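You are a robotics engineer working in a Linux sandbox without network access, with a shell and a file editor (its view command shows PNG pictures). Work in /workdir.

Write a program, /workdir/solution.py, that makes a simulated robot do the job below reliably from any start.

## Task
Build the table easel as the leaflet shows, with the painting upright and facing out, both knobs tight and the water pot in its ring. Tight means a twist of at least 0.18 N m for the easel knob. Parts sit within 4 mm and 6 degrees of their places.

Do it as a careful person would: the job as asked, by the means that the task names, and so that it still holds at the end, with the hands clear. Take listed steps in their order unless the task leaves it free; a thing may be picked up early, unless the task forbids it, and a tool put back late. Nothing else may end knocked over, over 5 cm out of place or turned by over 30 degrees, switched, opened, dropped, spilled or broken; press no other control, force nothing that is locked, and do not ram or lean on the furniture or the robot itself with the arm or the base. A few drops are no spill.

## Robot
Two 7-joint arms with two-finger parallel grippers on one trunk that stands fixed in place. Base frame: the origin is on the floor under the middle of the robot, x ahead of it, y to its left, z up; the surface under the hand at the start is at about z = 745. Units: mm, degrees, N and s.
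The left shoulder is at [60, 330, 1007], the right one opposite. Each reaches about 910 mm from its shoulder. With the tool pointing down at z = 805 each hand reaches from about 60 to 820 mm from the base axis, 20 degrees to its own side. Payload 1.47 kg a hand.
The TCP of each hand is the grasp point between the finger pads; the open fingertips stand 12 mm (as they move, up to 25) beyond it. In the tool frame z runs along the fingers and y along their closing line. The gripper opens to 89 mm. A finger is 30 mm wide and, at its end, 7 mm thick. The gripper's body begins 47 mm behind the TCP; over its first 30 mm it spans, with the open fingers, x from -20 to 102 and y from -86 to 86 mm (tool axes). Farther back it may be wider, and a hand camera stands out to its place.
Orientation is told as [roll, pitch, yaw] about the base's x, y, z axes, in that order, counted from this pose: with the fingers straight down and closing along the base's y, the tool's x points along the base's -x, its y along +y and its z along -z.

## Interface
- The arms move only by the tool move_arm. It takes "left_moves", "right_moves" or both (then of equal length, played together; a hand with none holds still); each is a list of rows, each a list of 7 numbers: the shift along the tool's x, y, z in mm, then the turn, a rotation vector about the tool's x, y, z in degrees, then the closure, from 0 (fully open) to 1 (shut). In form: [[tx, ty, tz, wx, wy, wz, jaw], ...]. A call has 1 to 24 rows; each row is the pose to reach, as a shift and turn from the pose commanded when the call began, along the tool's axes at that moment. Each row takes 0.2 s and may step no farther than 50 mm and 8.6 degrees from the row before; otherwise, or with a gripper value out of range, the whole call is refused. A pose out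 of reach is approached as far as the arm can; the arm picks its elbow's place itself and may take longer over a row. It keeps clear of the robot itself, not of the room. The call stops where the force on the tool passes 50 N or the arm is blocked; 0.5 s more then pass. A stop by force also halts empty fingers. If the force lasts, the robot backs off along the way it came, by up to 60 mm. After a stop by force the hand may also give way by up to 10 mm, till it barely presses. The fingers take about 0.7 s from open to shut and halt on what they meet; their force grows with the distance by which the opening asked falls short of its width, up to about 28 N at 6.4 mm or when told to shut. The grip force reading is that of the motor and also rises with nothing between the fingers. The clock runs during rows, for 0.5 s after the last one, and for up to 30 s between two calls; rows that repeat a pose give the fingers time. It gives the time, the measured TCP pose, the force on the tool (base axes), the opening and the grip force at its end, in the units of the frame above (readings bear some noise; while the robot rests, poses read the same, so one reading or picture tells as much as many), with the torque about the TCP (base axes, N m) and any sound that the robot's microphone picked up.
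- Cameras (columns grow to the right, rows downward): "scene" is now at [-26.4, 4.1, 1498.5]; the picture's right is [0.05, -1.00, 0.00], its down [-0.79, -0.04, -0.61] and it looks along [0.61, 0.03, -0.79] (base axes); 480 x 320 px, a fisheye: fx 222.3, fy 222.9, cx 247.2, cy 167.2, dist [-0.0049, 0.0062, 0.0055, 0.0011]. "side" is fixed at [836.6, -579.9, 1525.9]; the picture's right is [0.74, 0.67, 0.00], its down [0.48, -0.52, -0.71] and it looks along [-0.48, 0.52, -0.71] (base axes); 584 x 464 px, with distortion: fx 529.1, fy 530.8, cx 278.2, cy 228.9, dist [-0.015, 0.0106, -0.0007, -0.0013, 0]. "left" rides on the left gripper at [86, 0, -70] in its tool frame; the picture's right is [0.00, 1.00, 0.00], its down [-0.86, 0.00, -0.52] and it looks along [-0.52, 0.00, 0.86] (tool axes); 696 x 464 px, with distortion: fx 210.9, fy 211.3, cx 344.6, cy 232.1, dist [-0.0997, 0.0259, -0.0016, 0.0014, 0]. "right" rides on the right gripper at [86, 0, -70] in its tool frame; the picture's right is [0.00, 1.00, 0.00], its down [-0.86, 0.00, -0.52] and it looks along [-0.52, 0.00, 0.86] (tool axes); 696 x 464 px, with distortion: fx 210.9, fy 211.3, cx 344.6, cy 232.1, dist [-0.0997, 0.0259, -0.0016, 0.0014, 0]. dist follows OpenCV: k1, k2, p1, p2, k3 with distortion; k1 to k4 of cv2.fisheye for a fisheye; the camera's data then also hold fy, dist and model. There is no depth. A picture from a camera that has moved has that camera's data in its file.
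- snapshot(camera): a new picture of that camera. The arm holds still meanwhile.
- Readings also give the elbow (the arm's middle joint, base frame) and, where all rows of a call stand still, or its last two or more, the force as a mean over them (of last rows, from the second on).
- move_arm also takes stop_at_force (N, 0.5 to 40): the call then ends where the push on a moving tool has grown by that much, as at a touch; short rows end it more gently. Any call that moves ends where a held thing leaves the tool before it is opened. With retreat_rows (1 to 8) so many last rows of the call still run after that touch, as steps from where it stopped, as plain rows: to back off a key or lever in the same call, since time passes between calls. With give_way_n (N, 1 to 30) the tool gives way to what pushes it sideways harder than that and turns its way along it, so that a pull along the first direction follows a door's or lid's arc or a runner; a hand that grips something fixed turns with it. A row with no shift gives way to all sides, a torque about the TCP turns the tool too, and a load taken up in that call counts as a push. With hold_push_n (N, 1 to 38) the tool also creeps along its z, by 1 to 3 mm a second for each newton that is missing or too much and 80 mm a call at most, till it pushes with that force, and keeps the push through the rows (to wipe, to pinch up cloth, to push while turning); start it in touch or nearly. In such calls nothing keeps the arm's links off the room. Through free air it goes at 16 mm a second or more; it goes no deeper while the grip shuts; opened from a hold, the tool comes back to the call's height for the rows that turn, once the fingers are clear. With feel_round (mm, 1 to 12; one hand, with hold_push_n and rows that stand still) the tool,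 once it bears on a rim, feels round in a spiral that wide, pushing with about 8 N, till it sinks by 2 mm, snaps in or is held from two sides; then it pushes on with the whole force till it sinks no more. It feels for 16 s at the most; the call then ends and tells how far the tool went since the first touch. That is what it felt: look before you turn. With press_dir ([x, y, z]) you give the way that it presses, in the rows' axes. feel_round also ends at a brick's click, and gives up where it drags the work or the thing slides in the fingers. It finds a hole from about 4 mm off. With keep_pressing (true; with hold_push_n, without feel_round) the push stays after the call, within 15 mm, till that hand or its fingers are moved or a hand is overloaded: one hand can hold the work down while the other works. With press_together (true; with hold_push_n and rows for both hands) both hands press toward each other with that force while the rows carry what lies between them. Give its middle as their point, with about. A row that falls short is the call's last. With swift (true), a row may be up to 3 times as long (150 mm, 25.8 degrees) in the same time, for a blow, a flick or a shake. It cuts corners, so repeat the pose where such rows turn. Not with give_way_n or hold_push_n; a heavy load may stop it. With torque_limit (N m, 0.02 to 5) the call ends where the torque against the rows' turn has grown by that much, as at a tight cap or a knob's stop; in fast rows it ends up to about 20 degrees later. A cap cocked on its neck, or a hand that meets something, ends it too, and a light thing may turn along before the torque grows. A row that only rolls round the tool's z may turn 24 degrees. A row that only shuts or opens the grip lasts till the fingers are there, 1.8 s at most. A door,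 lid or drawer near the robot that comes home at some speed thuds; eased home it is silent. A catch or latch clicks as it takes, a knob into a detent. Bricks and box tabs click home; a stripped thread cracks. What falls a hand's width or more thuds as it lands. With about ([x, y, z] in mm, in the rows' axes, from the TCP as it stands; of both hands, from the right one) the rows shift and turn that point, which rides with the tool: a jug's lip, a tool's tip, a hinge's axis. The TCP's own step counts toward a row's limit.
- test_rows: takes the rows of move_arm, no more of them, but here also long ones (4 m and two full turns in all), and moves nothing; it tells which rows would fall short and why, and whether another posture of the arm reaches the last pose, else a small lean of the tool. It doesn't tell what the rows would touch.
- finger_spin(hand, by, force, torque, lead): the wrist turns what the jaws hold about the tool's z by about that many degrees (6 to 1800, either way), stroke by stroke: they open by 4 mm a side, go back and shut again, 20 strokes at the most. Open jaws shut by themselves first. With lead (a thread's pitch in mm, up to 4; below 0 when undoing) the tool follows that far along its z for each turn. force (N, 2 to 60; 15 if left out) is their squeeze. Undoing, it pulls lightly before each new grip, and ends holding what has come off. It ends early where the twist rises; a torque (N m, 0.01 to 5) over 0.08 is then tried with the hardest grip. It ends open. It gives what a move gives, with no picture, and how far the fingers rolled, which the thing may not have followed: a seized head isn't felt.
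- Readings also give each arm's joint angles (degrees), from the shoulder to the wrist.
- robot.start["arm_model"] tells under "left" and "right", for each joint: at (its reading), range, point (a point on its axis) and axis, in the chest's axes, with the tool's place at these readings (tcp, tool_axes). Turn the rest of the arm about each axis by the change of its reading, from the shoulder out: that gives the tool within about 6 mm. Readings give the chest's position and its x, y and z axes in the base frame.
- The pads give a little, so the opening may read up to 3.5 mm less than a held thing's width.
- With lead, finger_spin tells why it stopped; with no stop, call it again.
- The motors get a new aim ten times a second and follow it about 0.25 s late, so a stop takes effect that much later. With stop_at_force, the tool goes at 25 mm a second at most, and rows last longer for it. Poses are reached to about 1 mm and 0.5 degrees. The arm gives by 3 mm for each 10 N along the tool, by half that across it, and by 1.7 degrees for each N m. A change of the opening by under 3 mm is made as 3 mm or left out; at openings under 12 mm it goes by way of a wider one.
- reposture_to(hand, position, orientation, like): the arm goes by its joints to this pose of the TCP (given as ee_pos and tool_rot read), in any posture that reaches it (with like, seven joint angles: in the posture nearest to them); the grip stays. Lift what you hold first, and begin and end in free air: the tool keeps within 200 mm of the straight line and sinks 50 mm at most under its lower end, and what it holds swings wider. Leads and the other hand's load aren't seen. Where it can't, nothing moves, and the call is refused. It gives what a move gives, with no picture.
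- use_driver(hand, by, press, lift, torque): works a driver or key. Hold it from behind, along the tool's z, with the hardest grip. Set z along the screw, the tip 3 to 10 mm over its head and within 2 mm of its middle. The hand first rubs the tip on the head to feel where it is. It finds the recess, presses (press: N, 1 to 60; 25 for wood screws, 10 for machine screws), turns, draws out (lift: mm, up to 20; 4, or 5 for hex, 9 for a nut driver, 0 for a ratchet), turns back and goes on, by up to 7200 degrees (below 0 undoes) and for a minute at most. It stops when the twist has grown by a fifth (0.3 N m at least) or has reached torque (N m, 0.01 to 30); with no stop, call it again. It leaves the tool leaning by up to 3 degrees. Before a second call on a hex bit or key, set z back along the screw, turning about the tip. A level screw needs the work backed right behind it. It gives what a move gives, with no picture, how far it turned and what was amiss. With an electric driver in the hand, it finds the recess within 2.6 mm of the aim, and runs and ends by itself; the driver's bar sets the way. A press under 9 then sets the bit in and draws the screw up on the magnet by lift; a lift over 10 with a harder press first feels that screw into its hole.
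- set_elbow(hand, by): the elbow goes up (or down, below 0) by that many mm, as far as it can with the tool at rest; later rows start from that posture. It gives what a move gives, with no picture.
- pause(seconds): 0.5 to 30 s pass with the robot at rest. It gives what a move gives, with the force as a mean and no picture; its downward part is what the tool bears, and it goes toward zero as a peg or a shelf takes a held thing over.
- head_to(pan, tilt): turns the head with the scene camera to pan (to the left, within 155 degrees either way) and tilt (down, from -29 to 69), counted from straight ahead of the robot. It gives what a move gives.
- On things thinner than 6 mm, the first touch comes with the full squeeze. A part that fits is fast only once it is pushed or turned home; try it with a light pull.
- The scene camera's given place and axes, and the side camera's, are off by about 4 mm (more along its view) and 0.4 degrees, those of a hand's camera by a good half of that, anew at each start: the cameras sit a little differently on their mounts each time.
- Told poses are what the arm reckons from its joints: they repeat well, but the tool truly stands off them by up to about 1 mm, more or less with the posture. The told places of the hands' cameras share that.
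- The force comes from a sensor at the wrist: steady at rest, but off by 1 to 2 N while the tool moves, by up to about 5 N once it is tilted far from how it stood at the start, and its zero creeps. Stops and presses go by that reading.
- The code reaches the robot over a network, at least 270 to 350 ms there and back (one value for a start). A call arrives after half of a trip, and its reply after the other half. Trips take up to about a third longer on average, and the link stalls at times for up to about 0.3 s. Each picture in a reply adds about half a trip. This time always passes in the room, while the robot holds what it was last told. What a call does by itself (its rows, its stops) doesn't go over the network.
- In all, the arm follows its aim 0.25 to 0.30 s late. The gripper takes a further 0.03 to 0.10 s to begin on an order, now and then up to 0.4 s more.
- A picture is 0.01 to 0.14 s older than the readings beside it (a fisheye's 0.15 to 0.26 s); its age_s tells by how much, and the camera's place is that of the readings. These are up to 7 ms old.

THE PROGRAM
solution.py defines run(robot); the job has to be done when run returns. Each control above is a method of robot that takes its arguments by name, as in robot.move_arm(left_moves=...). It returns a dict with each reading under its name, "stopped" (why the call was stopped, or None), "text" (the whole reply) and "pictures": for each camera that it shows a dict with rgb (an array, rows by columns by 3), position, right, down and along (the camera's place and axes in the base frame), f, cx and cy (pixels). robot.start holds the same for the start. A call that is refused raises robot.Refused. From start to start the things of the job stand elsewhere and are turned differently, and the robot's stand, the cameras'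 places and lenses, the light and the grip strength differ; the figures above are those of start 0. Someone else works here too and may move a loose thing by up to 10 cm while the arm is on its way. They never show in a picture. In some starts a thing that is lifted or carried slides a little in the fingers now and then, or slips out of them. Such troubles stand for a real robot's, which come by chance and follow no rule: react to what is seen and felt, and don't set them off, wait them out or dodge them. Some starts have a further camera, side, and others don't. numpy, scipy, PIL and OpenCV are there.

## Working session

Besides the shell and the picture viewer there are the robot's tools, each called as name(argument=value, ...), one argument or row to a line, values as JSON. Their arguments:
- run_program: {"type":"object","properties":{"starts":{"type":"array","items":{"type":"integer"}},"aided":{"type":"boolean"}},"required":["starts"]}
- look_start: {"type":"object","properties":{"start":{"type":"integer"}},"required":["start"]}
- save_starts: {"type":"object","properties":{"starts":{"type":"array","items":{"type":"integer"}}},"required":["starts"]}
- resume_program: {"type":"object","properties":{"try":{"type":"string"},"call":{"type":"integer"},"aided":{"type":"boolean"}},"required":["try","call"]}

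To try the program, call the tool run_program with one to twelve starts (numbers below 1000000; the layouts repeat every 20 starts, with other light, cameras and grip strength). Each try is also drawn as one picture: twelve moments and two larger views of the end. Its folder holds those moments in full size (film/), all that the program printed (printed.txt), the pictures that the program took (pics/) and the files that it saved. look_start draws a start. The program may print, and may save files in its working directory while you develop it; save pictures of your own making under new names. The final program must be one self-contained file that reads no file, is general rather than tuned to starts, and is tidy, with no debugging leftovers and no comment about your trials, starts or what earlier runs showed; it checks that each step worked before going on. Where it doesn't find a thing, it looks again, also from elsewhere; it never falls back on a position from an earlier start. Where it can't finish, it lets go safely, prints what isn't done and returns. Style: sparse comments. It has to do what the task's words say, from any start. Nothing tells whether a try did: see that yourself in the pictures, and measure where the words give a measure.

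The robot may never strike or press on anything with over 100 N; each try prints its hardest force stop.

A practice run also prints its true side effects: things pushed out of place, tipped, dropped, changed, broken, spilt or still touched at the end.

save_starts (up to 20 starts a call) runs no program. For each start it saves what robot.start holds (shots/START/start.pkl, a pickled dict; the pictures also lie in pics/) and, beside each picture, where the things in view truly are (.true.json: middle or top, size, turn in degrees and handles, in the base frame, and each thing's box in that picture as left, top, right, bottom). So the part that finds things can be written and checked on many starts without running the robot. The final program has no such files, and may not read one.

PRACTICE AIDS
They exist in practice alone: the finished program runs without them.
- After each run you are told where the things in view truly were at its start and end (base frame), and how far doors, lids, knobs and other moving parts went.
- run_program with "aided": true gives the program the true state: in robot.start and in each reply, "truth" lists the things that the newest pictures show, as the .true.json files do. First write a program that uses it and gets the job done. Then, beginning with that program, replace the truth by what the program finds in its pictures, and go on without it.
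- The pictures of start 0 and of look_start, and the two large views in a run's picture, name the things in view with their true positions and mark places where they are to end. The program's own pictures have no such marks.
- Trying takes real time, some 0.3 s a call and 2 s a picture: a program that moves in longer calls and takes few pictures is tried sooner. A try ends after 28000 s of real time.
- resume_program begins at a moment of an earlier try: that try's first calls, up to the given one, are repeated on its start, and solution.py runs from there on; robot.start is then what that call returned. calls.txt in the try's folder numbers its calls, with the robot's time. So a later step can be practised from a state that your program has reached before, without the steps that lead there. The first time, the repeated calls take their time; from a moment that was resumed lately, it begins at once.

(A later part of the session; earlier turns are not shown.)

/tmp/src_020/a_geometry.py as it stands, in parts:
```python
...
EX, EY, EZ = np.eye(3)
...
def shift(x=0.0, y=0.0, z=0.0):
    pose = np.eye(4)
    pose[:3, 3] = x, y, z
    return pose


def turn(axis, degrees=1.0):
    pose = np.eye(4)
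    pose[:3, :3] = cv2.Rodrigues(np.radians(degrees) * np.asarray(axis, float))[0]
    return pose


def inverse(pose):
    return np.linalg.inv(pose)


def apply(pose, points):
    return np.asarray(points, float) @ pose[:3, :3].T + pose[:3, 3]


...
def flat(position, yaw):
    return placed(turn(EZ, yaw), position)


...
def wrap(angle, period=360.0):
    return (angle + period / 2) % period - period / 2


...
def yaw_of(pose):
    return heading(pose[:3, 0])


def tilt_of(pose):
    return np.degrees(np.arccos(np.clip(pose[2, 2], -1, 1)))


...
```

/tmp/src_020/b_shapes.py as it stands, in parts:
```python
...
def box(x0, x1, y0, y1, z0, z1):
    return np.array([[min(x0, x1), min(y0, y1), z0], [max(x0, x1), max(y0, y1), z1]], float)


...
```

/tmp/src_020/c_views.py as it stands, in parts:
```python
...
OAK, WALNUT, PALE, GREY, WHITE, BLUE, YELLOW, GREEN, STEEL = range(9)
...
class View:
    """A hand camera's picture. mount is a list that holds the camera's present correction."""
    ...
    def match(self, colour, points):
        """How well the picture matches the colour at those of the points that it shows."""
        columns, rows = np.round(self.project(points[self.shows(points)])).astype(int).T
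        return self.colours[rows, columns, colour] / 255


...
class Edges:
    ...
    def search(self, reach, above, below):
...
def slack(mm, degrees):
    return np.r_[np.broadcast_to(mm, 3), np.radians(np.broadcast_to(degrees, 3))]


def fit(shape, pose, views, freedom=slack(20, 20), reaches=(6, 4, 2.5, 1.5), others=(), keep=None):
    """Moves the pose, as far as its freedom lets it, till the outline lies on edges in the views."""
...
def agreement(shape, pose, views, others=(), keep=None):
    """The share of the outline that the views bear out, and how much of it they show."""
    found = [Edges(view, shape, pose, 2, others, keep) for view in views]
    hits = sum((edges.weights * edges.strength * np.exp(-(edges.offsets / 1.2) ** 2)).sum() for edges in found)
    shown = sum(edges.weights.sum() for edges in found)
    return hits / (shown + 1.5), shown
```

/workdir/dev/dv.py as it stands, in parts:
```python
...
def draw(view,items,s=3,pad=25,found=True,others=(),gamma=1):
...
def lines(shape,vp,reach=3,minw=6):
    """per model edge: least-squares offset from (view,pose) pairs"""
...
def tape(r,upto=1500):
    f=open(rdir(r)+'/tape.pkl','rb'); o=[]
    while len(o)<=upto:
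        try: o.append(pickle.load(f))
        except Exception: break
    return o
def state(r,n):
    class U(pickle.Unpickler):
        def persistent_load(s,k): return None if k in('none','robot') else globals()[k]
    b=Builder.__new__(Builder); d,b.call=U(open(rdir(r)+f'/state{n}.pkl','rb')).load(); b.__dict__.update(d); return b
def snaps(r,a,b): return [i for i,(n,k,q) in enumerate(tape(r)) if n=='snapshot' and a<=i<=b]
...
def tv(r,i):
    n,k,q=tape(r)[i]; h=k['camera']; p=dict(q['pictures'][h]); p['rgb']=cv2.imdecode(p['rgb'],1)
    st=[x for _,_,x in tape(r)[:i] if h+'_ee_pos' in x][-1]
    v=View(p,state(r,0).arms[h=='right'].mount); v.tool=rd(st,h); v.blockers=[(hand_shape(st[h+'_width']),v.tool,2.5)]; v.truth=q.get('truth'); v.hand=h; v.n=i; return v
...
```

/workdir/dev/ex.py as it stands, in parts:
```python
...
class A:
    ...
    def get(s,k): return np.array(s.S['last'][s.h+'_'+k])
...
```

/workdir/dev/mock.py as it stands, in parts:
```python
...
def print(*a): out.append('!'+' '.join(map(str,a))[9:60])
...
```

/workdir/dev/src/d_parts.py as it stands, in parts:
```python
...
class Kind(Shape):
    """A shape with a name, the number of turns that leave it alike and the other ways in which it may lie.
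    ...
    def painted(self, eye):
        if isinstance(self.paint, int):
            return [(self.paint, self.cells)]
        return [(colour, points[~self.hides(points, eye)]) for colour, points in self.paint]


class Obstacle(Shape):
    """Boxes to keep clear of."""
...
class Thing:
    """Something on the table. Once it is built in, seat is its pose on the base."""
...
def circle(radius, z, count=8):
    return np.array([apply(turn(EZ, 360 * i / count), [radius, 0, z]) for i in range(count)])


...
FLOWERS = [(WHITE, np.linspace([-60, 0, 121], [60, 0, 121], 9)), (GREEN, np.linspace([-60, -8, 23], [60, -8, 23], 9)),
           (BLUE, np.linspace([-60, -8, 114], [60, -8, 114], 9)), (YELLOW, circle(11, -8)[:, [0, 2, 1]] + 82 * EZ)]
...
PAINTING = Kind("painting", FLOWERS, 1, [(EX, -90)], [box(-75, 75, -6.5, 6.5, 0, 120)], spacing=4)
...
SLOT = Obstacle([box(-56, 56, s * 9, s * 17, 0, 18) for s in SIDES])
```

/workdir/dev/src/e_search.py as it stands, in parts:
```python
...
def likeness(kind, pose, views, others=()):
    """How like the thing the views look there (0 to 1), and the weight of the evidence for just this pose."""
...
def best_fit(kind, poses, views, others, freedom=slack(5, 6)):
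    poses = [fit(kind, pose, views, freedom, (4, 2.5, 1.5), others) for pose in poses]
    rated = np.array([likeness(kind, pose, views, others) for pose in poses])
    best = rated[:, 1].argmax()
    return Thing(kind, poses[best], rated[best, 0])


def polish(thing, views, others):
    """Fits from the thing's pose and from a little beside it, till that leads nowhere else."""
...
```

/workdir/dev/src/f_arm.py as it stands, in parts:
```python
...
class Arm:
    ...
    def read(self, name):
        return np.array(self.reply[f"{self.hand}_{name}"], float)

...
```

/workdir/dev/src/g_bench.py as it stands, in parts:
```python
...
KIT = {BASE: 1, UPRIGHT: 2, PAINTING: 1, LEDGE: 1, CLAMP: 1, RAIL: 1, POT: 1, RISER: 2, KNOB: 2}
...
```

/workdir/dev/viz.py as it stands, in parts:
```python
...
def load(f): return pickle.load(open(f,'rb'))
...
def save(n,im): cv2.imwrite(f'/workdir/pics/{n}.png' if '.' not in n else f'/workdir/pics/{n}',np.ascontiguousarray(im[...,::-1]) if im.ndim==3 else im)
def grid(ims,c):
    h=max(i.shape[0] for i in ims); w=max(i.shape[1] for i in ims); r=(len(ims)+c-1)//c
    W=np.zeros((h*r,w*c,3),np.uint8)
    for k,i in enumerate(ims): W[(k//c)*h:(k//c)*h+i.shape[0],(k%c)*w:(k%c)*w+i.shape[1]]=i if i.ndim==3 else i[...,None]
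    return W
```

```bash
cd /workdir; grep -H -E "slipped|slid in|SLID|DROP" runs/0{15,16,20,21}_start*/log.txt | sed 's/runs\///; s/_start/_/; s/\/log.txt//' | sed -E 's/ +/ /g; s/TRUE.*//' | cut -c1-130
```

```text
016_27:[355 674s] !! Held up: the knob slipped out of the fingers.
016_39:[126 240s] HELD SLID [ 0.1 0.1 -2.5][ 0.2 0. -0.4] 0.75/0.74 
016_39:[178 330s] HELD SLID [ -0.6 -0.3 -11.9][-0. 0.4 0.1] 0.68/0.65 
016_39:[204 377s] HELD SLID [ 0.1 -0.5 -7.2][-0.3 -0.6 0.3] 0.75/0.64 
016_39:[229 423s] HELD SLID [-0.4 -0.3 -0.2][-0.2 0.9 0.2] 0.82/0.71 
020_41:[471 894s] DROP water pot [ 341.9 -151.8 815. ]
020_41:[473 898s] !! Held up: the water pot slipped out of the fingers.
020_44:[238 459s] HELD SLID [ 0.5 -0.3 0.2][-0.2 -0.2 -0.2] 0.67/0.67 
020_44:[363 691s] DROP knob [ 422.4 -261.7 1022.7]
020_44:[365 694s] !! Held up: the knob slipped out of the fingers.
020_44:[506 971s] DROP water pot [ 411.7 -148.7 815.6]
020_44:[508 974s] !! Held up: the water pot slipped out of the fingers.
020_46:[57 122s] DROP upright [537.6 144.2 915.4]
020_46:[59 126s] !! Held up: the upright slipped out of the fingers.
020_48:[56 133s] DROP upright [503.9 50.3 916.2]
020_48:[58 136s] !! Held up: the upright slipped out of the fingers.
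020_49:[58 141s] DROP upright [516.9 108.9 915.1]
020_49:[60 144s] !! Held up: the upright slipped out of the fingers.
020_49:[77 184s] !! Held up: the upright slipped out of the fingers.
020_52:[58 132s] DROP upright [616.3 288.3 916. ]
020_52:[60 135s] !! Held up: the upright slipped out of the fingers.
020_52:[123 280s] HELD SLID [-6.5 -0.3 0.1][-0.1 1.7 -0. ] 0.80/0.87 
020_52:[146 324s] !! Held up: the riser slipped out of the fingers.
020_52:[160 352s] HELD SLID [-5.2 0.6 -0.8][-0.3 3.2 -0.3] 0.69/0.64 
020_52:[245 519s] DROP ledge [472. 320.7 994.3]
020_52:[247 522s] !! Held up: the ledge slipped out of the fingers.
020_52:[260 544s] HELD SLID [-0.4 0.2 -2.1][ 0.4 0.4 -0.1] 0.72/0.65 
020_52:[286 593s] HELD SLID [-2.1 0.3 -6.1][0.1 1. 0. ] 0.70/0.73 
020_52:[307 630s] DROP clamp bar [ 518.2 -189.8 884.9]
020_52:[309 633s] !! Held up: the clamp bar slipped out of the fingers.
020_54:[56 132s] DROP upright [461.4 63.8 914.9]
020_54:[91 220s] HELD SLID [ 5.2 4. -12.3][ 1.1 -0.4 -0.4] 0.71/0.66 
020_54:[109 247s] HELD SLID [-4.1 -3.4 3.8][-0.8 0.8 0.4] 0.77/0.66 
020_54:[188 417s] DROP riser [ 527.9 198.4 1022.4]
020_54:[190 420s] !! Held up: the riser slipped out of the fingers.
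020_54:[252 521s] DROP ledge [438.6 269.8 872.1]
020_54:[254 524s] !! Held up: the ledge slipped out of the fingers.
020_54:[314 637s] DROP clamp bar [ 468.7 -133.9 901. ]
020_54:[316 641s] !! Held up: the clamp bar slipped out of the fingers.
020_57:[129 255s] DROP riser [ 446.9 102.1 1002.2]
020_57:[131 259s] !! Held up: the riser slipped out of the fingers.
020_57:[173 336s] DROP ledge [ 433.9 199.8 1023.9]
020_57:[175 340s] !! Held up: the ledge slipped out of the fingers.
020_57:[264 502s] DROP head rail [414.5 64.3 975.7]
020_57:[266 505s] !! Held up: the head rail slipped out of the fingers.
021_40:[86 197s] DROP upright [505.4 13.8 922.9]
021_40:[91 205s] HELD SLID [-9.8 -0.1 10.5][ 0. -0.1 0. ] 0.73/0.70 
021_46:[59 135s] DROP upright [533.7 127.6 940.2]
021_46:[61 138s] !! Held up: the upright slipped out of the fingers.
021_46:[153 310s] HELD SLID [ 2.1 0.4 -1.9][-0.1 -0.6 -0. ] 0.61/0.65 
021_46:[178 349s] DROP ledge [410.7 115.2 953.1]
021_46:[180 352s] !! Held up: the ledge slipped out of the fingers.
021_46:[507 924s] DROP water pot [ 376. -178.3 817. ]
021_46:[509 927s] !! Held up: the water pot slipped out of the fingers.
021_48:[57 128s] DROP upright [504. 50.6 938.6]
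021_48:[59 131s] !! Held up: the upright slipped out of the fingers.
021_48:[123 274s] DROP upright [526. 140.2 944.9]
021_48:[125 277s] !! Held up: the upright slipped out of the fingers.
021_48:[380 824s] DROP riser [441. 109.9 900.9]
021_48:[382 827s] !! Held up: the riser slipped out of the fingers.
021_48:[454 951s] DROP ledge [ 405.5 197.8 1023.2]
021_48:[456 954s] !! Held up: the ledge slipped out of the fingers.
021_48:[522 1071s] DROP clamp bar [ 471.7 -182.5 965.3]
021_48:[524 1074s] !! Held up: the clamp bar slipped out of the fingers.
021_48:[536 1096s] HELD SLID [ -4.1 -0.4 -12.4][-0.2 -7.8 0.2] 0.59/0.47 
021_48:[726 1440s] DROP knob [ 387.7 -338.5 1024. ]
021_48:[728 1444s] !! Held up: the knob slipped out of the fingers.
021_49:[59 137s] DROP upright [516.4 108.4 927.1]
021_49:[61 140s] !! Held up: the upright slipped out of the fingers.
021_49:[183 418s] DROP upright [557.2 77.2 984.5]
021_49:[185 422s] !! Held up: the upright slipped out of the fingers.
021_49:[347 754s] DROP clamp bar [ 512.8 -197.2 1028.5]
021_49:[349 757s] !! Held up: the clamp bar slipped out of the fingers.
021_49:[713 1491s] DROP water pot [ 404.7 -142. 821.5]
021_49:[715 1496s] !! Held up: the water pot slipped out of the fingers.
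021_50:[133 274s] HELD SLID [ 2.4 0.9 -6.3][-0. -1.6 -0.2] 0.51/0.64 
021_53:[58 133s] DROP upright [528.4 207.1 935.4]
021_53:[60 136s] !! Held up: the upright slipped out of the fingers.
021_53:[97 195s] DROP upright [529.3 258.8 930. ]
021_53:[99 198s] !! Held up: the upright slipped out of the fingers.
021_53:[218 408s] HELD SLID [ 0.2 0.1 -2.2][-0. -0.1 0. ] 0.72/0.73 
021_53:[240 444s] DROP clamp bar [ 479.9 -137.6 1030.8]
021_53:[242 447s] !! Held up: the clamp bar slipped out of the fingers.
021_53:[533 1580s] DROP clamp bar [502.4 -82.3 836. ]
021_53:[535 1584s] !! Held up: the clamp bar slipped out of the fingers.
021_53:[535 1584s] !! Stopped, as the clamp bar slipped out of the fingers. Not in place: clamp bar, head rail, water pot, knob, k
021_54:[57 131s] DROP upright [460.6 63.9 927.2]
021_54:[61 136s] !! Held up: the upright has slid in the fingers.
021_54:[136 290s] DROP riser [ 527.5 197.7 1022.6]
021_54:[138 293s] !! Held up: the riser slipped out of the fingers.
021_54:[227 447s] DROP ledge [437.8 270.7 899.9]
021_54:[229 451s] !! Held up: the ledge slipped out of the fingers.
021_57:[210 392s] DROP clamp bar [ 483. -302.6 997.8]
021_57:[212 396s] !! Held up: the clamp bar slipped out of the fingers.
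021_57:[497 920s] DROP water pot [ 539.2 -200.5 817.1]
021_57:[499 923s] !! Held up: the water pot slipped out of the fingers.
```

```bash
cd /workdir; for f in runs/0{16,20,21}_start*/log.txt; do awk -v f=$(basename $(dirname $f)) '/=== STEP/{on=($0~/painting/)} on&&/ACCEPT|LOCATE|HELD/{n++; if(n<7) print f,$0}' $f; done | sed -E 's/ +/ /g; s/_start/_/; s/ [0-9]+s\]/]/' | grep -E "ACCEPT|LOCATE" | cut -c1-150
```

```text
016_20 [191] LOCATE [-1.4 -0.8 0.2] painting [ 519.5 -261.6 809.3] y-90.0 t2.4 m0.22 TRUE d[-0.5 -1.6 -3.7] y-90.0 t0
016_20 [210] ACCEPT? [-0.7 0.4 -0.6] t0.2 merits 0.27 0.29 TRUE d[-1. -0.7 -0.3] y175.0 t0
016_22 [171] LOCATE [-0.4 -0.7 -3.7] painting [ 570. -259.7 810.6] y-90.1 t0.4 m0.34 TRUE d[ 0. 0.3 -2.4] y-90.0 t0
016_22 [190] ACCEPT? [-0.5 -0.1 -1.6] t0.3 merits 0.32 0.32 TRUE d[ 0.1 0. -0.8] y82.0 t0
016_23 [172] LOCATE [-0.7 -0.1 -1.1] painting [ 625.9 -205.1 812.9] y-89.8 t0.8 m0.30 TRUE d[-0.1 0.9 -0.1] y-90.0 t0
016_23 [193] ACCEPT? [ 1.4 -0.4 -1.2] t0.4 merits 0.31 0.33 TRUE d[-0.3 0.9 -0.7] y-98.0 t0
016_27 [168] LOCATE [ 0.5 -0.8 -3.7] painting [ 669.5 -260.3 811.2] y-89.9 t0.7 m0.34 TRUE d[-0.5 -0.3 -1.8] y-90.0 t0
016_27 [186] ACCEPT? [-0.3 -0.4 -1.6] t0.3 merits 0.30 0.31 TRUE d[-0.6 0.6 -1.3] y-78.0 t0
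016_31 [168] LOCATE [-0.9 1.1 -4.4] painting [ 570.1 -158.5 811.1] y-89.7 t0.7 m0.33 TRUE d[ 0.1 1.5 -1.9] y-90.0 t0
016_31 [186] ACCEPT? [ 0.1 0.2 -2.2] t0.3 merits 0.30 0.30 TRUE d[ 0.1 1.7 -1.9] y-86.0 t0
016_36 [170] LOCATE [-0.1 -0.8 -3.2] painting [ 570.4 -310. 812.5] y-90.6 t0.3 m0.31 TRUE d[ 0.4 -0. -0.5] y-90.0 t0
016_36 [188] ACCEPT? [ 0.3 -0.2 0.2] t0.4 merits 0.30 0.30 TRUE d[0.1 0.4 0.3] y-92.0 t0
016_39 [168] LOCATE [-0.9 0.6 -0.7] painting [ 518.8 -209.6 810.9] y-90.1 t0.3 m0.30 TRUE d[-1.2 0.4 -2.1] y-90.0 t0
016_39 [187] ACCEPT? [ 0.9 0.5 -0.3] t0.5 merits 0.34 0.34 TRUE d[-0.6 -0.4 0. ] y89.0 t0
020_41 [173] LOCATE [-0.2 -0. -0.1] painting [ 491.4 -262.5 813.1] y-90.9 t0.3 m0.32 TRUE d[-0.6 -0.5 0.1] y-91.0 t0
020_41 [191] ACCEPT? [ 1.1 -0.1 -1.7] t0.5 merits 0.27 0.30 TRUE d[ 0.2 0.1 -0.9] y-98.0 t0
020_44 [176] LOCATE [ 1.2 -1. -2.2] painting [ 650.1 -252.1 811.1] y-89.9 t0.1 m0.28 TRUE d[ 2.1 -0.1 -1.9] y-89.0 t0
020_44 [194] ACCEPT? [-1. 0.3 0.2] t0.4 merits 0.29 0.30 TRUE d[ 0.5 -0.5 0.2] y-105.0 t0
020_52 [277] LOCATE [-0.3 -1. 1.5] painting [ 621. -161.1 814.2] y-90.2 t0.3 m0.31 TRUE d[ 1. -1.1 1.2] y-90.0 t0
020_52 [295] ACCEPT? [ 1.2 0.4 -0.8] t0.2 merits 0.31 0.33 TRUE d[ 0.2 0.2 -0.5] y-67.0 t2
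020_54 [284] LOCATE [ 1.2 -1.6 -3.5] painting [ 569.7 -210.8 810.4] y-89.8 t0.5 m0.35 TRUE d[-0.3 -0.8 -2.6] y-90.0 t0
020_54 [302] ACCEPT? [-0.9 -0.3 -1.5] t0.1 merits 0.30 0.30 TRUE d[ 0.7 -1.5 -0.9] y-102.0 t0
020_57 [205] LOCATE [-0.4 -0.5 -2.7] painting [ 570.3 -260. 811.8] y-90.1 t0.3 m0.35 TRUE d[ 0.3 0. -1.2] y-90.0 t0
020_57 [224] ACCEPT? [-0.2 -0.9 -2.4] t0.1 merits 0.33 0.33 TRUE d[-0. -0.1 -1.2] y78.0 t0
021_46 [212] LOCATE [-0.2 -0.4 -1. ] painting [ 569.6 -259.3 812.1] y-90.4 t0.3 m0.36 TRUE d[-0.4 0.7 -0.9] y-90.0 t0
021_46 [231] ACCEPT? [-0.8 0.1 -1.5] t0.3 merits 0.33 0.32 TRUE d[ 0.4 -0.3 -1.5] y-89.0 t0
021_48 [489] LOCATE [-1.1 -0.1 -2.9] painting [ 569.2 -310.3 811.9] y-89.8 t0.6 m0.33 TRUE d[-0.8 -0.3 -1.1] y-90.0 t0
021_48 [509] ACCEPT? [-1.2 -0.2 -1.5] t0.3 merits 0.35 0.35 TRUE d[-1. -0.2 -0.8] y104.0 t0
021_49 [314] LOCATE [-0.7 -0.9 1.1] painting [ 569.3 -159.8 814.8] y-90.5 t0.3 m0.37 TRUE d[-0.7 0.2 1.8] y-90.0 t0
021_49 [333] ACCEPT? [ 0.1 -0.6 -1.5] t0.2 merits 0.33 0.33 TRUE d[ 0.4 -0. -0.3] y-95.0 t0
021_50 [178] LOCATE [-1. -0.2 0.4] painting [ 519.5 -159.9 811.2] y-90.4 t0.4 m0.32 TRUE d[-0.5 0.1 -1.8] y-90.0 t0
021_50 [198] ACCEPT? [12.5 -6.8 17.7] t0.9 merits 0.16 0.44 TRUE d[ 4.2 15.8 12. ] y119.0 t4
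021_50 [204] LOCATE [ 0.3 -7.6 13.8] painting [435.5 98.2 899.8] y118.7 t2.6 m0.27 TRUE d[ 4.5 8.2 25.8] y119.0 t4
021_50 [204] ACCEPT? [ 5.7 -3.4 31.5] t2.6 merits 0.32 0.27 TRUE d[ 4.5 8.2 25.8] y119.0 t4
021_53 [208] LOCATE [-1.1 -0.3 -1.3] painting [ 559.4 -166.5 812.6] y-88.1 t0.2 m0.27 TRUE d[-0.6 -0.5 -0.4] y-89.0 t0
021_53 [227] ACCEPT? [ 0.2 0.2 -0.5] t0.4 merits 0.30 0.30 TRUE d[0.1 0. 0.3] y-101.0 t0
021_57 [177] LOCATE [-0.6 0.1 -1.4] painting [ 570.3 -259.8 811.6] y-90.0 t0.6 m0.35 TRUE d[ 0.3 0.2 -1.4] y-90.0 t0
021_57 [197] ACCEPT? [-0.5 -0.4 -3.3] t0.3 merits 0.32 0.33 TRUE d[-0.4 0.9 -1.4] y78.0 t0
```

```bash
cd /workdir/dev; cat > /tmp/a.py <<'E'
exec(open('/workdir/dev/dv.py').read())
ims=[]
for r,ns in (('21_57',(175,197)),('21_46',(210,231)),('21_50',(176,204))):
    S=snaps(r,*ns)
    for i in S[:2]+S[-2:]:
        v=tv(r,i); t=[t for t in v.truth if t['name'].endswith('painting')][0]
        P=flat(t['centre'],t['yaw'])@shift(*-PAINTING.middle)
        print(r,i,t.get('size'),np.array(agreement(PAINTING,P,[v])),[np.round(v.match(c,apply(P,p)).mean(),2) if len(p) else None for c,p in PAINTING.painted(apply(inverse(P),v.eye))],apply(inverse(P),v.eye))
        ims.append(draw(v,[(PAINTING,P)],s=440))
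save('ov',grid(ims,4))
E
python3 /tmp/a.py 2>&1 | sed 's/np.float64//g'
```

```text
<string>:58: DeprecationWarning: Pickle, copy, and deepcopy support will be removed from itertools in Python 3.14.
21_57 175 [150.0, 15.0, 120.0] [  0.67 133.74] [(0.77), (0.16), (0.18), (0.3)] [ 85.96 -46.91 291.89]
21_57 177 [150.0, 15.0, 120.0] [  0.58 135.99] [(0.54), None, None, None] [ 56.47  51.8  292.49]
21_57 195 [150.0, 15.0, 120.0] [ 0.43 88.54] [(0.01), None, (0.0), None] [ 86.43   0.95 238.89]
21_57 197 [150.0, 15.0, 120.0] [  0.55 107.95] [(1.0), (1.0), (0.78), (0.73)] [  86.51 -109.55  238.09]
21_46 210 [150.0, 15.0, 120.0] [  0.49 135.12] [(0.57), None, None, None] [-88.42  50.75 296.12]
21_46 212 [150.0, 15.0, 120.0] [  0.58 134.19] [(0.64), (0.4), (0.16), (0.5)] [-59.63 -50.48 296.83]
21_46 229 [150.0, 15.0, 120.0] [ 0.4  89.69] [(0.03), None, (0.0), (0.0)] [-89.85  -0.55 243.54]
21_46 231 [150.0, 15.0, 120.0] [  0.5  117.34] [(1.0), (1.0), (0.88), (0.62)] [ -89.4  -110.88  242.62]
21_50 176 [150.0, 15.0, 120.0] [  0.68 127.65] [(0.75), (0.13), (0.12), (0.26)] [ 82.5  -48.3  295.56]
21_50 178 [150.0, 15.0, 120.0] [  0.54 136.18] [(0.57), None, None, None] [ 53.69  51.69 293.66]
21_50 202 [150.0, 15.0, 120.0] [  0.13 125.22] [(0.57), None, (0.0), None] [-72.03  36.92 311.25]
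21_50 204 [150.0, 15.0, 120.0] [  0.08 137.03] [(0.93), (0.5), (0.02), (0.39)] [-42.62 -62.6  310.76]
```

View /workdir/pics/ov.png

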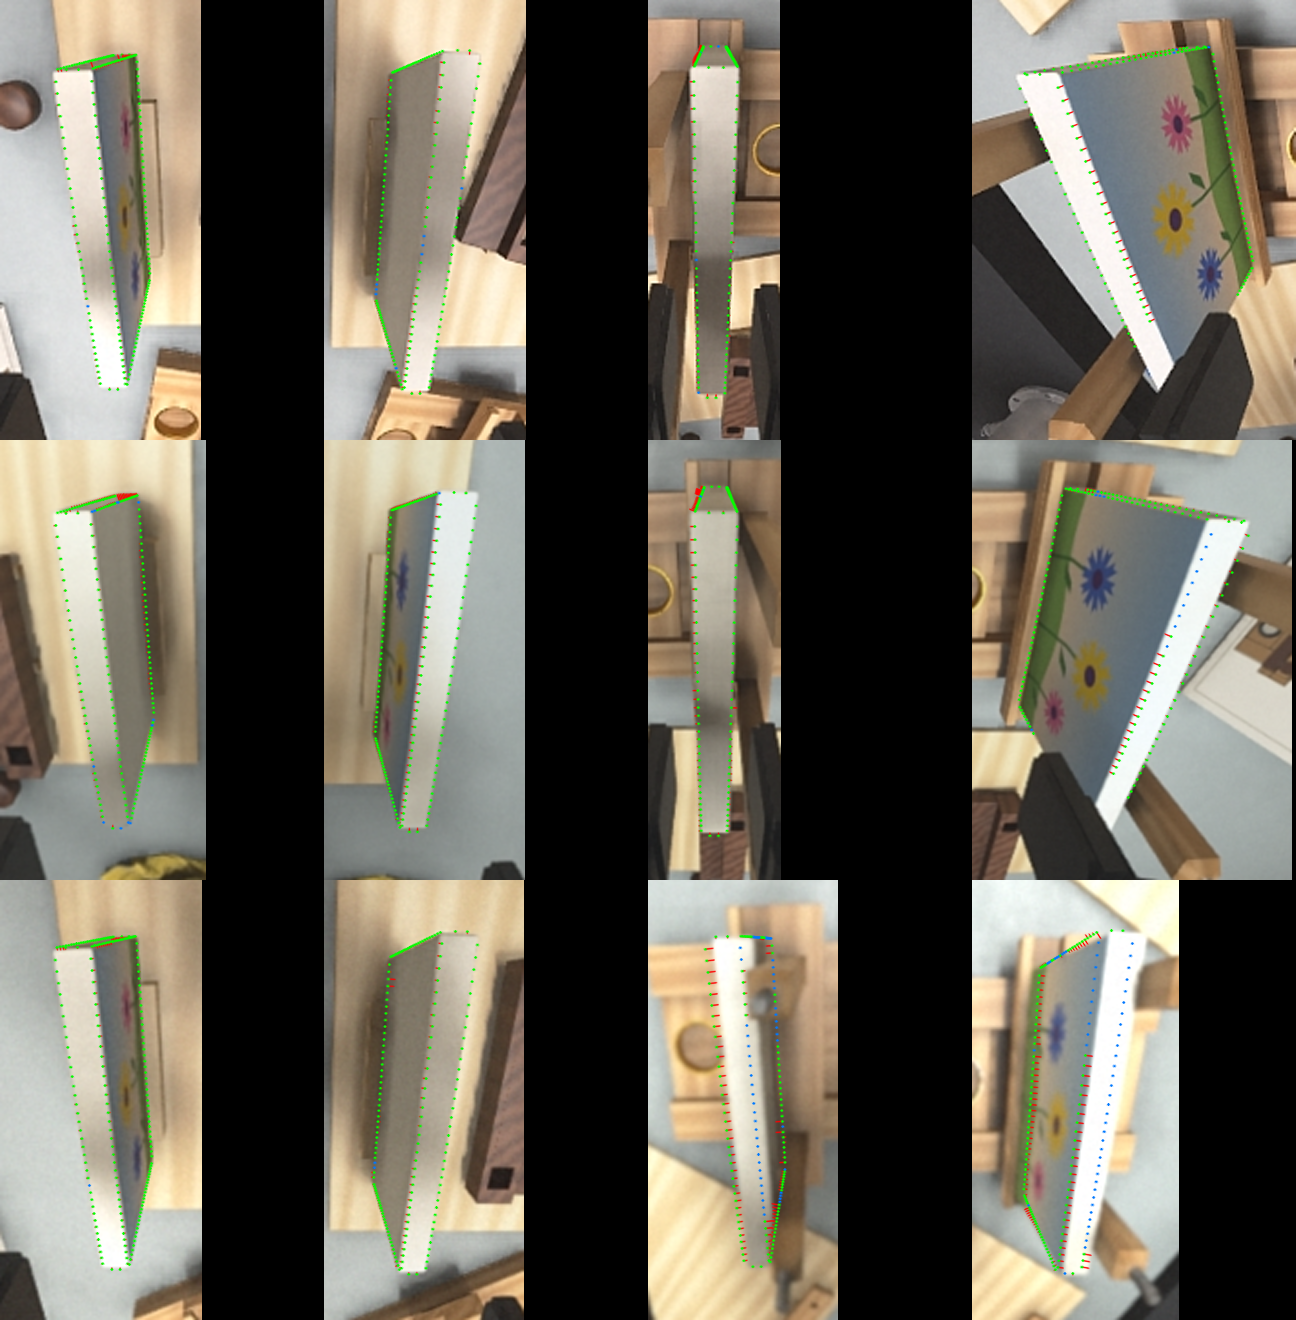

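```bash
cd /workdir/dev; cat > /tmp/p1.py <<'E'
import warnings; warnings.simplefilter('ignore')
exec(open('/workdir/dev/dv.py').read())
import re
out=[]
for f in sorted(glob.glob('/workdir/runs/0[12][601]_start*/log.txt')):
    m=re.search(r'(\d+)_start(\d+)',f); r=f'{int(m[1])}_{m[2]}'
    txt=open(f).read()
    if '=== STEP 5' not in txt: continue
    txt=txt.split('=== STEP 5')[1]
    a=re.search(r'\[(\d+) \d+s\] LOCATE',txt); b=re.search(r'\[(\d+) \d+s\] ACCEPT',txt)
    if not(a and b): continue
    try: st=state(r,5)
    except Exception as e: print(r,e); continue
    for tag,n in (('loc',int(a[1])),('acc',int(b[1]))):
        vs=[tv(r,i) for i in snaps(r,n-4,n)[-2:]]
        t=[t for t in vs[-1].truth if t['name'].endswith('painting')][0]
        for v in vs: v.truth=None; v.blockers=[(b_[0].hull,b_[1],b_[2]) for b_ in v.blockers]
        out.append((r,tag,[v.__dict__ for v in vs],t,[(p.kind.name,p.pose) for p in st.parts if isinstance(p.kind,Kind) and p.kind is not PAINTING]))
    tape.cache_clear()
pickle.dump(out,open('/tmp/paint.pkl','wb')); print(len(out))
E
python3 /tmp/p1.py
cat > /tmp/p2.py <<'E'
exec(open('/workdir/dev/dv.py').read())
K={k.name:k for k in KIT}
def sets():
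    o=[]
    for r,tag,ds,t,oth in pickle.load(open('/tmp/paint.pkl','rb')):
        vs=[]
        for d in ds:
            v=View.__new__(View); v.__dict__.update(d); v.blockers=[(Obstacle(h),p,m) for h,p,m in v.blockers]; vs.append(v)
        o.append((r,tag,vs,t,[(K[n],p) for n,p in oth]))
    return o
S=sets()
def test(kind,label):
    R=[]
    for r,tag,vs,t,oth in S:
        if t['tilt']>1: continue
        P=flat(t['centre'],t['yaw'])@shift(0,0,-60)
        if tag=='loc': oth=oth+[(SLOT,P)]
        Q=fit(kind,P,vs,slack(5,6),(4,2.5,1.5),oth)
        R.append([agreement(kind,Q,vs,oth)[0],likeness(kind,Q,vs,oth)[0],*apply(inverse(P)@Q,[0,0,60])-[0,0,60],tilt_of(Q)])
    R=np.array(R); print(label,R.mean(0),R.std(0),R.min(0)[:2])
if __name__=='__main__':
  for th in (11,12,13,14):
    test(Kind('p',FLOWERS,1,[],[box(-75,75,-th/2,th/2,0,120)],spacing=4),th)
  vp=[]
  for r,tag,vs,t,oth in S:
    if t['tilt']<1:
        P=flat(t['centre'],t['yaw'])@shift(0,0,-60); Q=fit(PAINTING,P,vs,slack([3,3,.01],[.01,.01,2]),(4,2.5,1.5),oth); vp+=[(v,Q) for v in vs]
  lines(PAINTING,vp)
E
python3 /tmp/p2.py
```

```text
36
11 [ 0.44  0.24 -0.13 -0.11 -0.05  0.94] [0.06 0.04 0.72 0.7  1.72 0.64] [0.29 0.14]
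12 [ 0.47  0.26 -0.02 -0.08 -0.45  0.84] [0.04 0.03 0.69 0.55 1.57 0.39] [0.33 0.2 ]
13 [ 0.54  0.31 -0.03  0.03 -0.66  0.55] [0.06 0.03 0.62 0.5  1.17 0.29] [0.42 0.22]
14 [ 0.73  0.43 -0.03  0.22 -1.12  0.47] [0.06 0.05 0.63 0.71 0.7  0.38] [0.58 0.25]
x [None, -6.5, 0.0] -> [None, -6.9, 3.3] n 686 res 0.35
x [None, -6.5, 120.0] -> [None, -7.1, 118.5] n 1233 res 0.29
x [None, 6.5, 0.0] -> [None, 5.9, 0.3] n 262 res 0.42
x [None, 6.5, 120.0] -> [None, 7.3, 119.1] n 1152 res 0.35
y [-75.0, None, 0.0] -> [-75.1, None, -0.2] n 9 res 0.26
y [-75.0, None, 120.0] -> [-74.9, None, 118.2] n 50 res 0.27
y [75.0, None, 0.0] -> [75.1, None, -0.0] n 4 res 0.27
y [75.0, None, 120.0] -> [74.9, None, 118.5] n 46 res 0.27
z [-75.0, -6.5, None] -> [-74.9, -6.8, None] n 235 res 0.32
z [-75.0, 6.5, None] -> [-75.1, 6.9, None] n 122 res 0.4
z [75.0, -6.5, None] -> [74.4, -6.8, None] n 199 res 0.25
z [75.0, 6.5, None] -> [75.0, 6.9, None] n 208 res 0.19
```

```bash
cd /workdir/dev; cat > /tmp/p3.py <<'E'
__name__='x'; exec(open('/tmp/p2.py').read())
def FL(y): return [(WHITE, np.linspace([-60, 0, 120.1], [60, 0, 120.1], 9)), (GREEN, np.linspace([-60, y, 21], [60, y, 21], 9)),
           (BLUE, np.linspace([-60, y, 111], [60, y, 111], 9)), (YELLOW, circle(11, y)[:, [0, 2, 1]] + 82 * EZ)]
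for th in (14.5,15,15.5):
    test(Kind('p',FL(-th/2-.05),1,[],[box(-75,75,-th/2,th/2,0,120)],spacing=4),th)
E
python3 /tmp/p3.py; python3 - <<'E'
import json,glob
for t in json.load(open(glob.glob('/workdir/shots/2/pics/*scene.true.json')[0])) if 1 else []:
    print(t if isinstance(t,str) else (t['name'],t.get('size')))
E
```

```text
14.5 [ 0.78  0.5  -0.07  0.35 -1.29  0.5 ] [0.05 0.09 0.65 0.72 0.58 0.37] [0.59 0.25]
15 [ 0.76  0.49 -0.14  0.34 -1.38  0.44] [0.06 0.1  0.62 0.66 0.58 0.26] [0.57 0.25]
15.5 [ 0.68  0.43 -0.15 -0.13 -1.65  0.66] [0.06 0.1  0.63 0.99 0.64 0.53] [0.53 0.23]
time_s
things
```

```bash
cd /workdir/dev; cat > /tmp/p3.py <<'E'
__name__='x'; exec(open('/tmp/p2.py').read())
def FL(y,h): return [(WHITE, np.linspace([-60, 0, h+.1], [60, 0, h+.1], 9)), (GREEN, np.linspace([-60, y, 21], [60, y, 21], 9)),
           (BLUE, np.linspace([-60, y, 111], [60, y, 111], 9)), (YELLOW, circle(11, y)[:, [0, 2, 1]] + 82 * EZ)]
for th,h,l in ((14.7,119,75),(14.4,119.5,74.7),(14.4,120,74.5),(14.7,118.5,75)):
    test(Kind('p',FL(-th/2-.05,h),1,[],[box(-l,l,-th/2,th/2,0,h)],spacing=4),(th,h,l))
kind=Kind('p',FL(-7.4,119),1,[],[box(-75,75,-7.35,7.35,0,119)],spacing=4)
for r,tag,vs,t,oth in S:
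    P=flat(t['centre'],t['yaw'])@shift(0,0,-60)
    if tag=='loc': oth=oth+[(SLOT,P)]
    a=polish(Thing(kind,P),vs,oth); b=best_fit(kind,[P@turn(EZ,180)],vs,oth)
    print(r,tag,a.middle-t['centre'],'%.1f %.1f'%(wrap(yaw_of(a.pose)-t['yaw']),tilt_of(a.pose)),np.array(likeness(kind,a.pose,vs,oth)),np.array(likeness(kind,b.pose,vs,oth)))
E
python3 /tmp/p3.py; python3 - <<'E'
import json,glob
for t in json.load(open(glob.glob('/workdir/shots/2/pics/*scene.true.json')[0]))['things']:
    print(t['name'],t.get('size'),end='; ')
E
```

```text
(14.7, 119, 75) [ 0.78  0.5  -0.11  0.33 -0.32  0.47] [0.05 0.1  0.63 0.7  0.58 0.33] [0.59 0.26]
(14.4, 119.5, 74.7) [ 0.78  0.5  -0.12  0.21 -0.75  0.41] [0.05 0.09 0.54 0.66 0.57 0.28] [0.6  0.26]
(14.4, 120, 74.5) [ 0.78  0.5  -0.15  0.17 -1.2   0.38] [0.05 0.09 0.51 0.64 0.57 0.25] [0.6  0.26]
(14.7, 118.5, 75) [ 0.78  0.5  -0.11  0.32  0.17  0.46] [0.05 0.1  0.63 0.7  0.58 0.33] [0.59 0.26]
16_20 loc [ 0.09 -0.06 -0.82] 0.0 0.7 [ 0.26 40.06] [ 0.23 33.15]
16_20 acc [-0.74 -0.94 -0.1 ] 0.4 1.0 [ 0.56 90.37] [ 0.52 72.6 ]
16_22 loc [ 0.12  0.22 -0.37] -0.1 0.3 [ 0.42 91.49] [ 0.36 80.87]
16_22 acc [-0.24 -0.19 -0.43] -0.2 0.7 [  0.64 106.44] [ 0.51 82.94]
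16_23 loc [ 0.01  0.77 -0.04] 0.3 0.2 [ 0.41 94.97] [ 0.34 83.11]
16_23 acc [-0.04  0.7  -0.59] -0.5 0.6 [  0.62 103.45] [ 0.5  81.31]
16_27 loc [-0.36  0.03 -1.5 ] 0.0 0.3 [ 0.45 98.98] [ 0.35 84.03]
16_27 acc [-0.49  0.78 -1.41] 0.4 0.4 [  0.6  101.49] [ 0.48 77.33]
16_31 loc [ 0.05  1.61 -1.78] 0.1 0.1 [ 0.43 98.9 ] [ 0.37 89.79]
16_31 acc [ 0.66  1.86 -1.71] -0.0 1.2 [ 0.54 89.76] [ 0.35 66.66]
16_36 loc [ 0.07 -0.17 -0.32] -0.2 0.2 [ 0.39 86.6 ] [ 0.34 76.83]
16_36 acc [ 1.03 -0.53 -0.28] -0.4 0.8 [ 0.61 99.79] [ 0.52 77.38]
16_39 loc [-0.83  0.71 -1.66] -0.0 0.1 [ 0.41 91.57] [ 0.35 81.97]
16_39 acc [-1.66 -0.78 -1.23] -0.4 0.8 [  0.63 106.3 ] [ 0.52 85.16]
20_41 loc [-0.65 -0.43 -0.81] 0.4 0.2 [ 0.43 96.21] [ 0.32 77.29]
20_41 acc [ 0.62 -0.5  -1.25] 0.1 0.7 [ 0.56 93.89] [ 0.43 72.02]
20_44 loc [ 2.35 -0.41 -1.59] -0.4 0.6 [  0.4  101.47] [ 0.33 80.35]
20_44 acc [ 1.61 -0.61 -0.68] -0.4 1.2 [ 0.53 88.02] [ 0.4  66.74]
20_52 loc [ 1.22 -1.07 -0.07] -0.1 0.2 [ 0.41 91.45] [ 0.35 81.64]
20_52 acc [ 2.07 -0.69  0.3 ] 0.3 1.8 [  0.62 108.76] [ 0.51 82.55]
20_54 loc [-0.11 -0.61 -1.62] 0.2 0.2 [ 0.45 96.15] [ 0.35 81.09]
20_54 acc [ 1.08 -1.48 -0.86] 0.3 1.2 [ 0.59 94.28] [ 0.46 71.15]
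20_57 loc [ 0.74  0.3  -1.33] 0.0 0.4 [  0.46 102.16] [ 0.38 89.24]
20_57 acc [ 0.18 -0.04 -0.92] -0.0 0.5 [  0.66 113.23] [ 0.53 91.09]
21_46 loc [-0.57  0.51 -0.68] -0.1 0.1 [  0.47 102.48] [ 0.36 82.85]
21_46 acc [-0.02  0.3  -1.1 ] 0.5 0.3 [  0.62 114.47] [ 0.5  90.43]
21_48 loc [-0.73 -0.38 -1.43] 0.3 0.1 [  0.45 103.53] [ 0.37 91.29]
21_48 acc [-0.89 -0.64 -0.94] -0.1 0.7 [  0.59 101.97] [ 0.49 82.01]
21_49 loc [-0.49  0.6   0.15] -0.5 0.2 [  0.49 107.84] [ 0.4  92.86]
21_49 acc [ 0.43 -0.14 -0.04] 0.1 0.7 [  0.65 108.67] [ 0.53 85.43]
21_50 loc [ 0.29  0.46 -1.05] -0.1 0.1 [ 0.43 93.92] [ 0.37 84.23]
21_50 acc [ 0.23  0.49 -1.1 ] -0.5 3.7 [ 0.46 91.02] [ 0.4  47.66]
21_53 loc [-0.12 -0.21  0.18] 0.4 0.2 [ 0.34 70.83] [ 0.3  62.08]
21_53 acc [0.62 0.04 0.12] -0.4 1.2 [ 0.58 97.57] [ 0.46 74.11]
21_57 loc [ 0.56  0.36 -0.74] 0.0 0.3 [ 0.44 97.52] [ 0.37 85.57]
21_57 acc [-0.57  0.35 -1.22] 0.1 0.5 [  0.66 113.29] [ 0.53 89.6 ]
easel base [142.0, 178.0, 28.0]; easel upright [15.0, 15.0, 238.0]; riser block [32.0, 32.0, 22.0]; easel upright [15.0, 15.0, 238.0]; riser block [32.0, 32.0, 22.0]; canvas ledge [180.0, 56.0, 24.0]; flower painting [150.0, 15.0, 120.0]; clamp bar [150.0, 53.0, 35.0]; head rail [150.0, 24.0, 10.0]; blue water pot [34.0, 34.0, 36.0]; easel knob [28.0, 28.0, 25.0]; easel knob [28.0, 28.0, 25.0]; easel parts board [240.0, 300.0, 32.0]; easel fittings board [240.0, 300.0, 26.0]; easel leaflet [420.0, 193.0, 265.0]; 
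```

```bash
cd /workdir; ls runs/021_start57 runs | head -40; grep -h DONE runs/0{16,20,21}_start*/log.txt | grep -E "riser.*riser|DONE ledge" | sed -E 's/\[[^]]*\]//g; s/ +/ /g' | paste - - | cut -c1-200
```

```text
runs:
002_start0
003_start2
004_start2
005_start2
006_start2
007_start2
008_start2
009_start2
010_start2
011_start2
012_start0
012_start1
012_start2
012_start3
012_start4
012_start5
012_start6
012_start7
012_start8
012_start9
013_start10
013_start11
013_start13
013_start16
013_start17
013_start18
013_start19
014_start1
015_start1
015_start16
015_start3
015_start8
016_start20
016_start22
016_start23
016_start25
016_start27
016_start31
016_start36
 DONE riser y175.5 t0.0 m0.80 TRUE d y86.0 t0 riser y175.5 t0.0 m0.82 TRUE d y85.0 t0	 DONE ledge y175.4 t0.0 m0.72 TRUE d y175.0 t0
 DONE riser y82.0 t0.0 m0.77 TRUE d y-98.0 t0 riser y82.0 t0.0 m0.72 TRUE d y-8.0 t0	 DONE ledge y81.9 t0.0 m0.71 TRUE d y82.0 t0
 DONE riser y-98.6 t0.0 m0.66 TRUE d y81.0 t0 riser y-98.6 t0.0 m0.67 TRUE d y171.0 t0	 DONE ledge y-98.4 t0.0 m0.71 TRUE d y-98.0 t0
 DONE riser y-77.7 t0.0 m0.75 TRUE d y12.0 t0 riser y-77.7 t0.0 m0.75 TRUE d y12.0 t0	 DONE ledge y-77.6 t0.0 m0.73 TRUE d y-78.0 t0
 DONE riser y-86.0 t0.0 m0.76 TRUE d y-86.0 t0 riser y-86.0 t0.0 m0.69 TRUE d y4.0 t0	 DONE ledge y-86.0 t0.0 m0.76 TRUE d y-86.0 t0
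 DONE riser y-92.0 t0.0 m0.80 TRUE d y87.0 t0 riser y-92.0 t0.0 m0.77 TRUE d y-2.0 t0	 DONE ledge y-91.8 t0.0 m0.73 TRUE d y-92.0 t0
 DONE riser y88.4 t0.0 m0.78 TRUE d y87.0 t0 riser y88.4 t0.0 m0.75 TRUE d y89.0 t0	 DONE ledge y88.3 t0.0 m0.74 TRUE d y89.0 t0
 DONE riser y-98.0 t0.0 m0.85 TRUE d y172.0 t0 riser y-98.0 t0.0 m0.75 TRUE d y-11.0 t0	 DONE ledge y-97.9 t0.0 m0.80 TRUE d y-98.0 t0
 DONE riser y-105.5 t0.0 m0.68 TRUE d y164.0 t0 riser y-105.5 t0.0 m0.70 TRUE d y75.0 t0	 DONE ledge y-105.3 t0.0 m0.67 TRUE d y-105.0 t0
 DONE riser y-66.5 t2.1 m0.73 TRUE d y-157.0 t2 riser y-66.5 t2.1 m0.80 TRUE d y-156.0 t2	 DONE ledge y-66.4 t2.1 m0.74 TRUE d y-66.0 t2
 DONE riser y-101.9 t0.0 m0.80 TRUE d y-102.0 t0 riser y-101.9 t0.0 m0.79 TRUE d y78.0 t0	 DONE ledge y-101.9 t0.0 m0.76 TRUE d y-102.0 t0
 DONE riser y78.1 t0.0 m0.67 TRUE d y167.0 t0 riser y78.1 t0.0 m0.72 TRUE d y-102.0 t0	 DONE ledge y78.0 t0.0 m0.66 TRUE d y78.0 t0
 DONE riser y-88.3 t0.0 m0.69 TRUE d y2.0 t0 riser y-88.3 t0.0 m0.62 TRUE d y-88.0 t0	 DONE ledge y-88.2 t0.0 m0.73 TRUE d y-88.0 t0
 DONE riser y103.4 t0.0 m0.80 TRUE d y103.0 t180 riser y103.4 t0.0 m0.78 TRUE d y-76.0 t0	 DONE ledge y103.4 t0.0 m0.71 TRUE d y103.0 t0
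 DONE riser y-94.9 t0.0 m0.71 TRUE d y-5.0 t0 riser y-94.9 t0.0 m0.78 TRUE d y175.0 t0	 DONE ledge y-94.8 t0.0 m0.71 TRUE d y-95.0 t0
 DONE riser y118.5 t0.0 m0.68 TRUE d y26.0 t0 riser y118.5 t0.0 m0.57 TRUE d y-64.0 t0	 DONE ledge y118.5 t0.0 m0.60 TRUE d y118.0 t0
 DONE riser y-101.4 t0.0 m0.61 TRUE d y168.0 t0 riser y-101.4 t0.0 m0.77 TRUE d y-12.0 t0	 DONE ledge y-101.4 t0.0 m0.72 TRUE d y-102.0 t0
 DONE riser y-101.6 t0.0 m0.83 TRUE d y-102.0 t0 riser y-101.6 t0.0 m0.80 TRUE d y-102.0 t0	 DONE riser y78.1 t0.0 m0.73 TRUE d y-103.0 t0 riser y78.1 t0.0 m0.72 TRUE d y-101.0 t0
 DONE ledge y78.1 t0.0 m0.63 TRUE d y78.0 t0	
```

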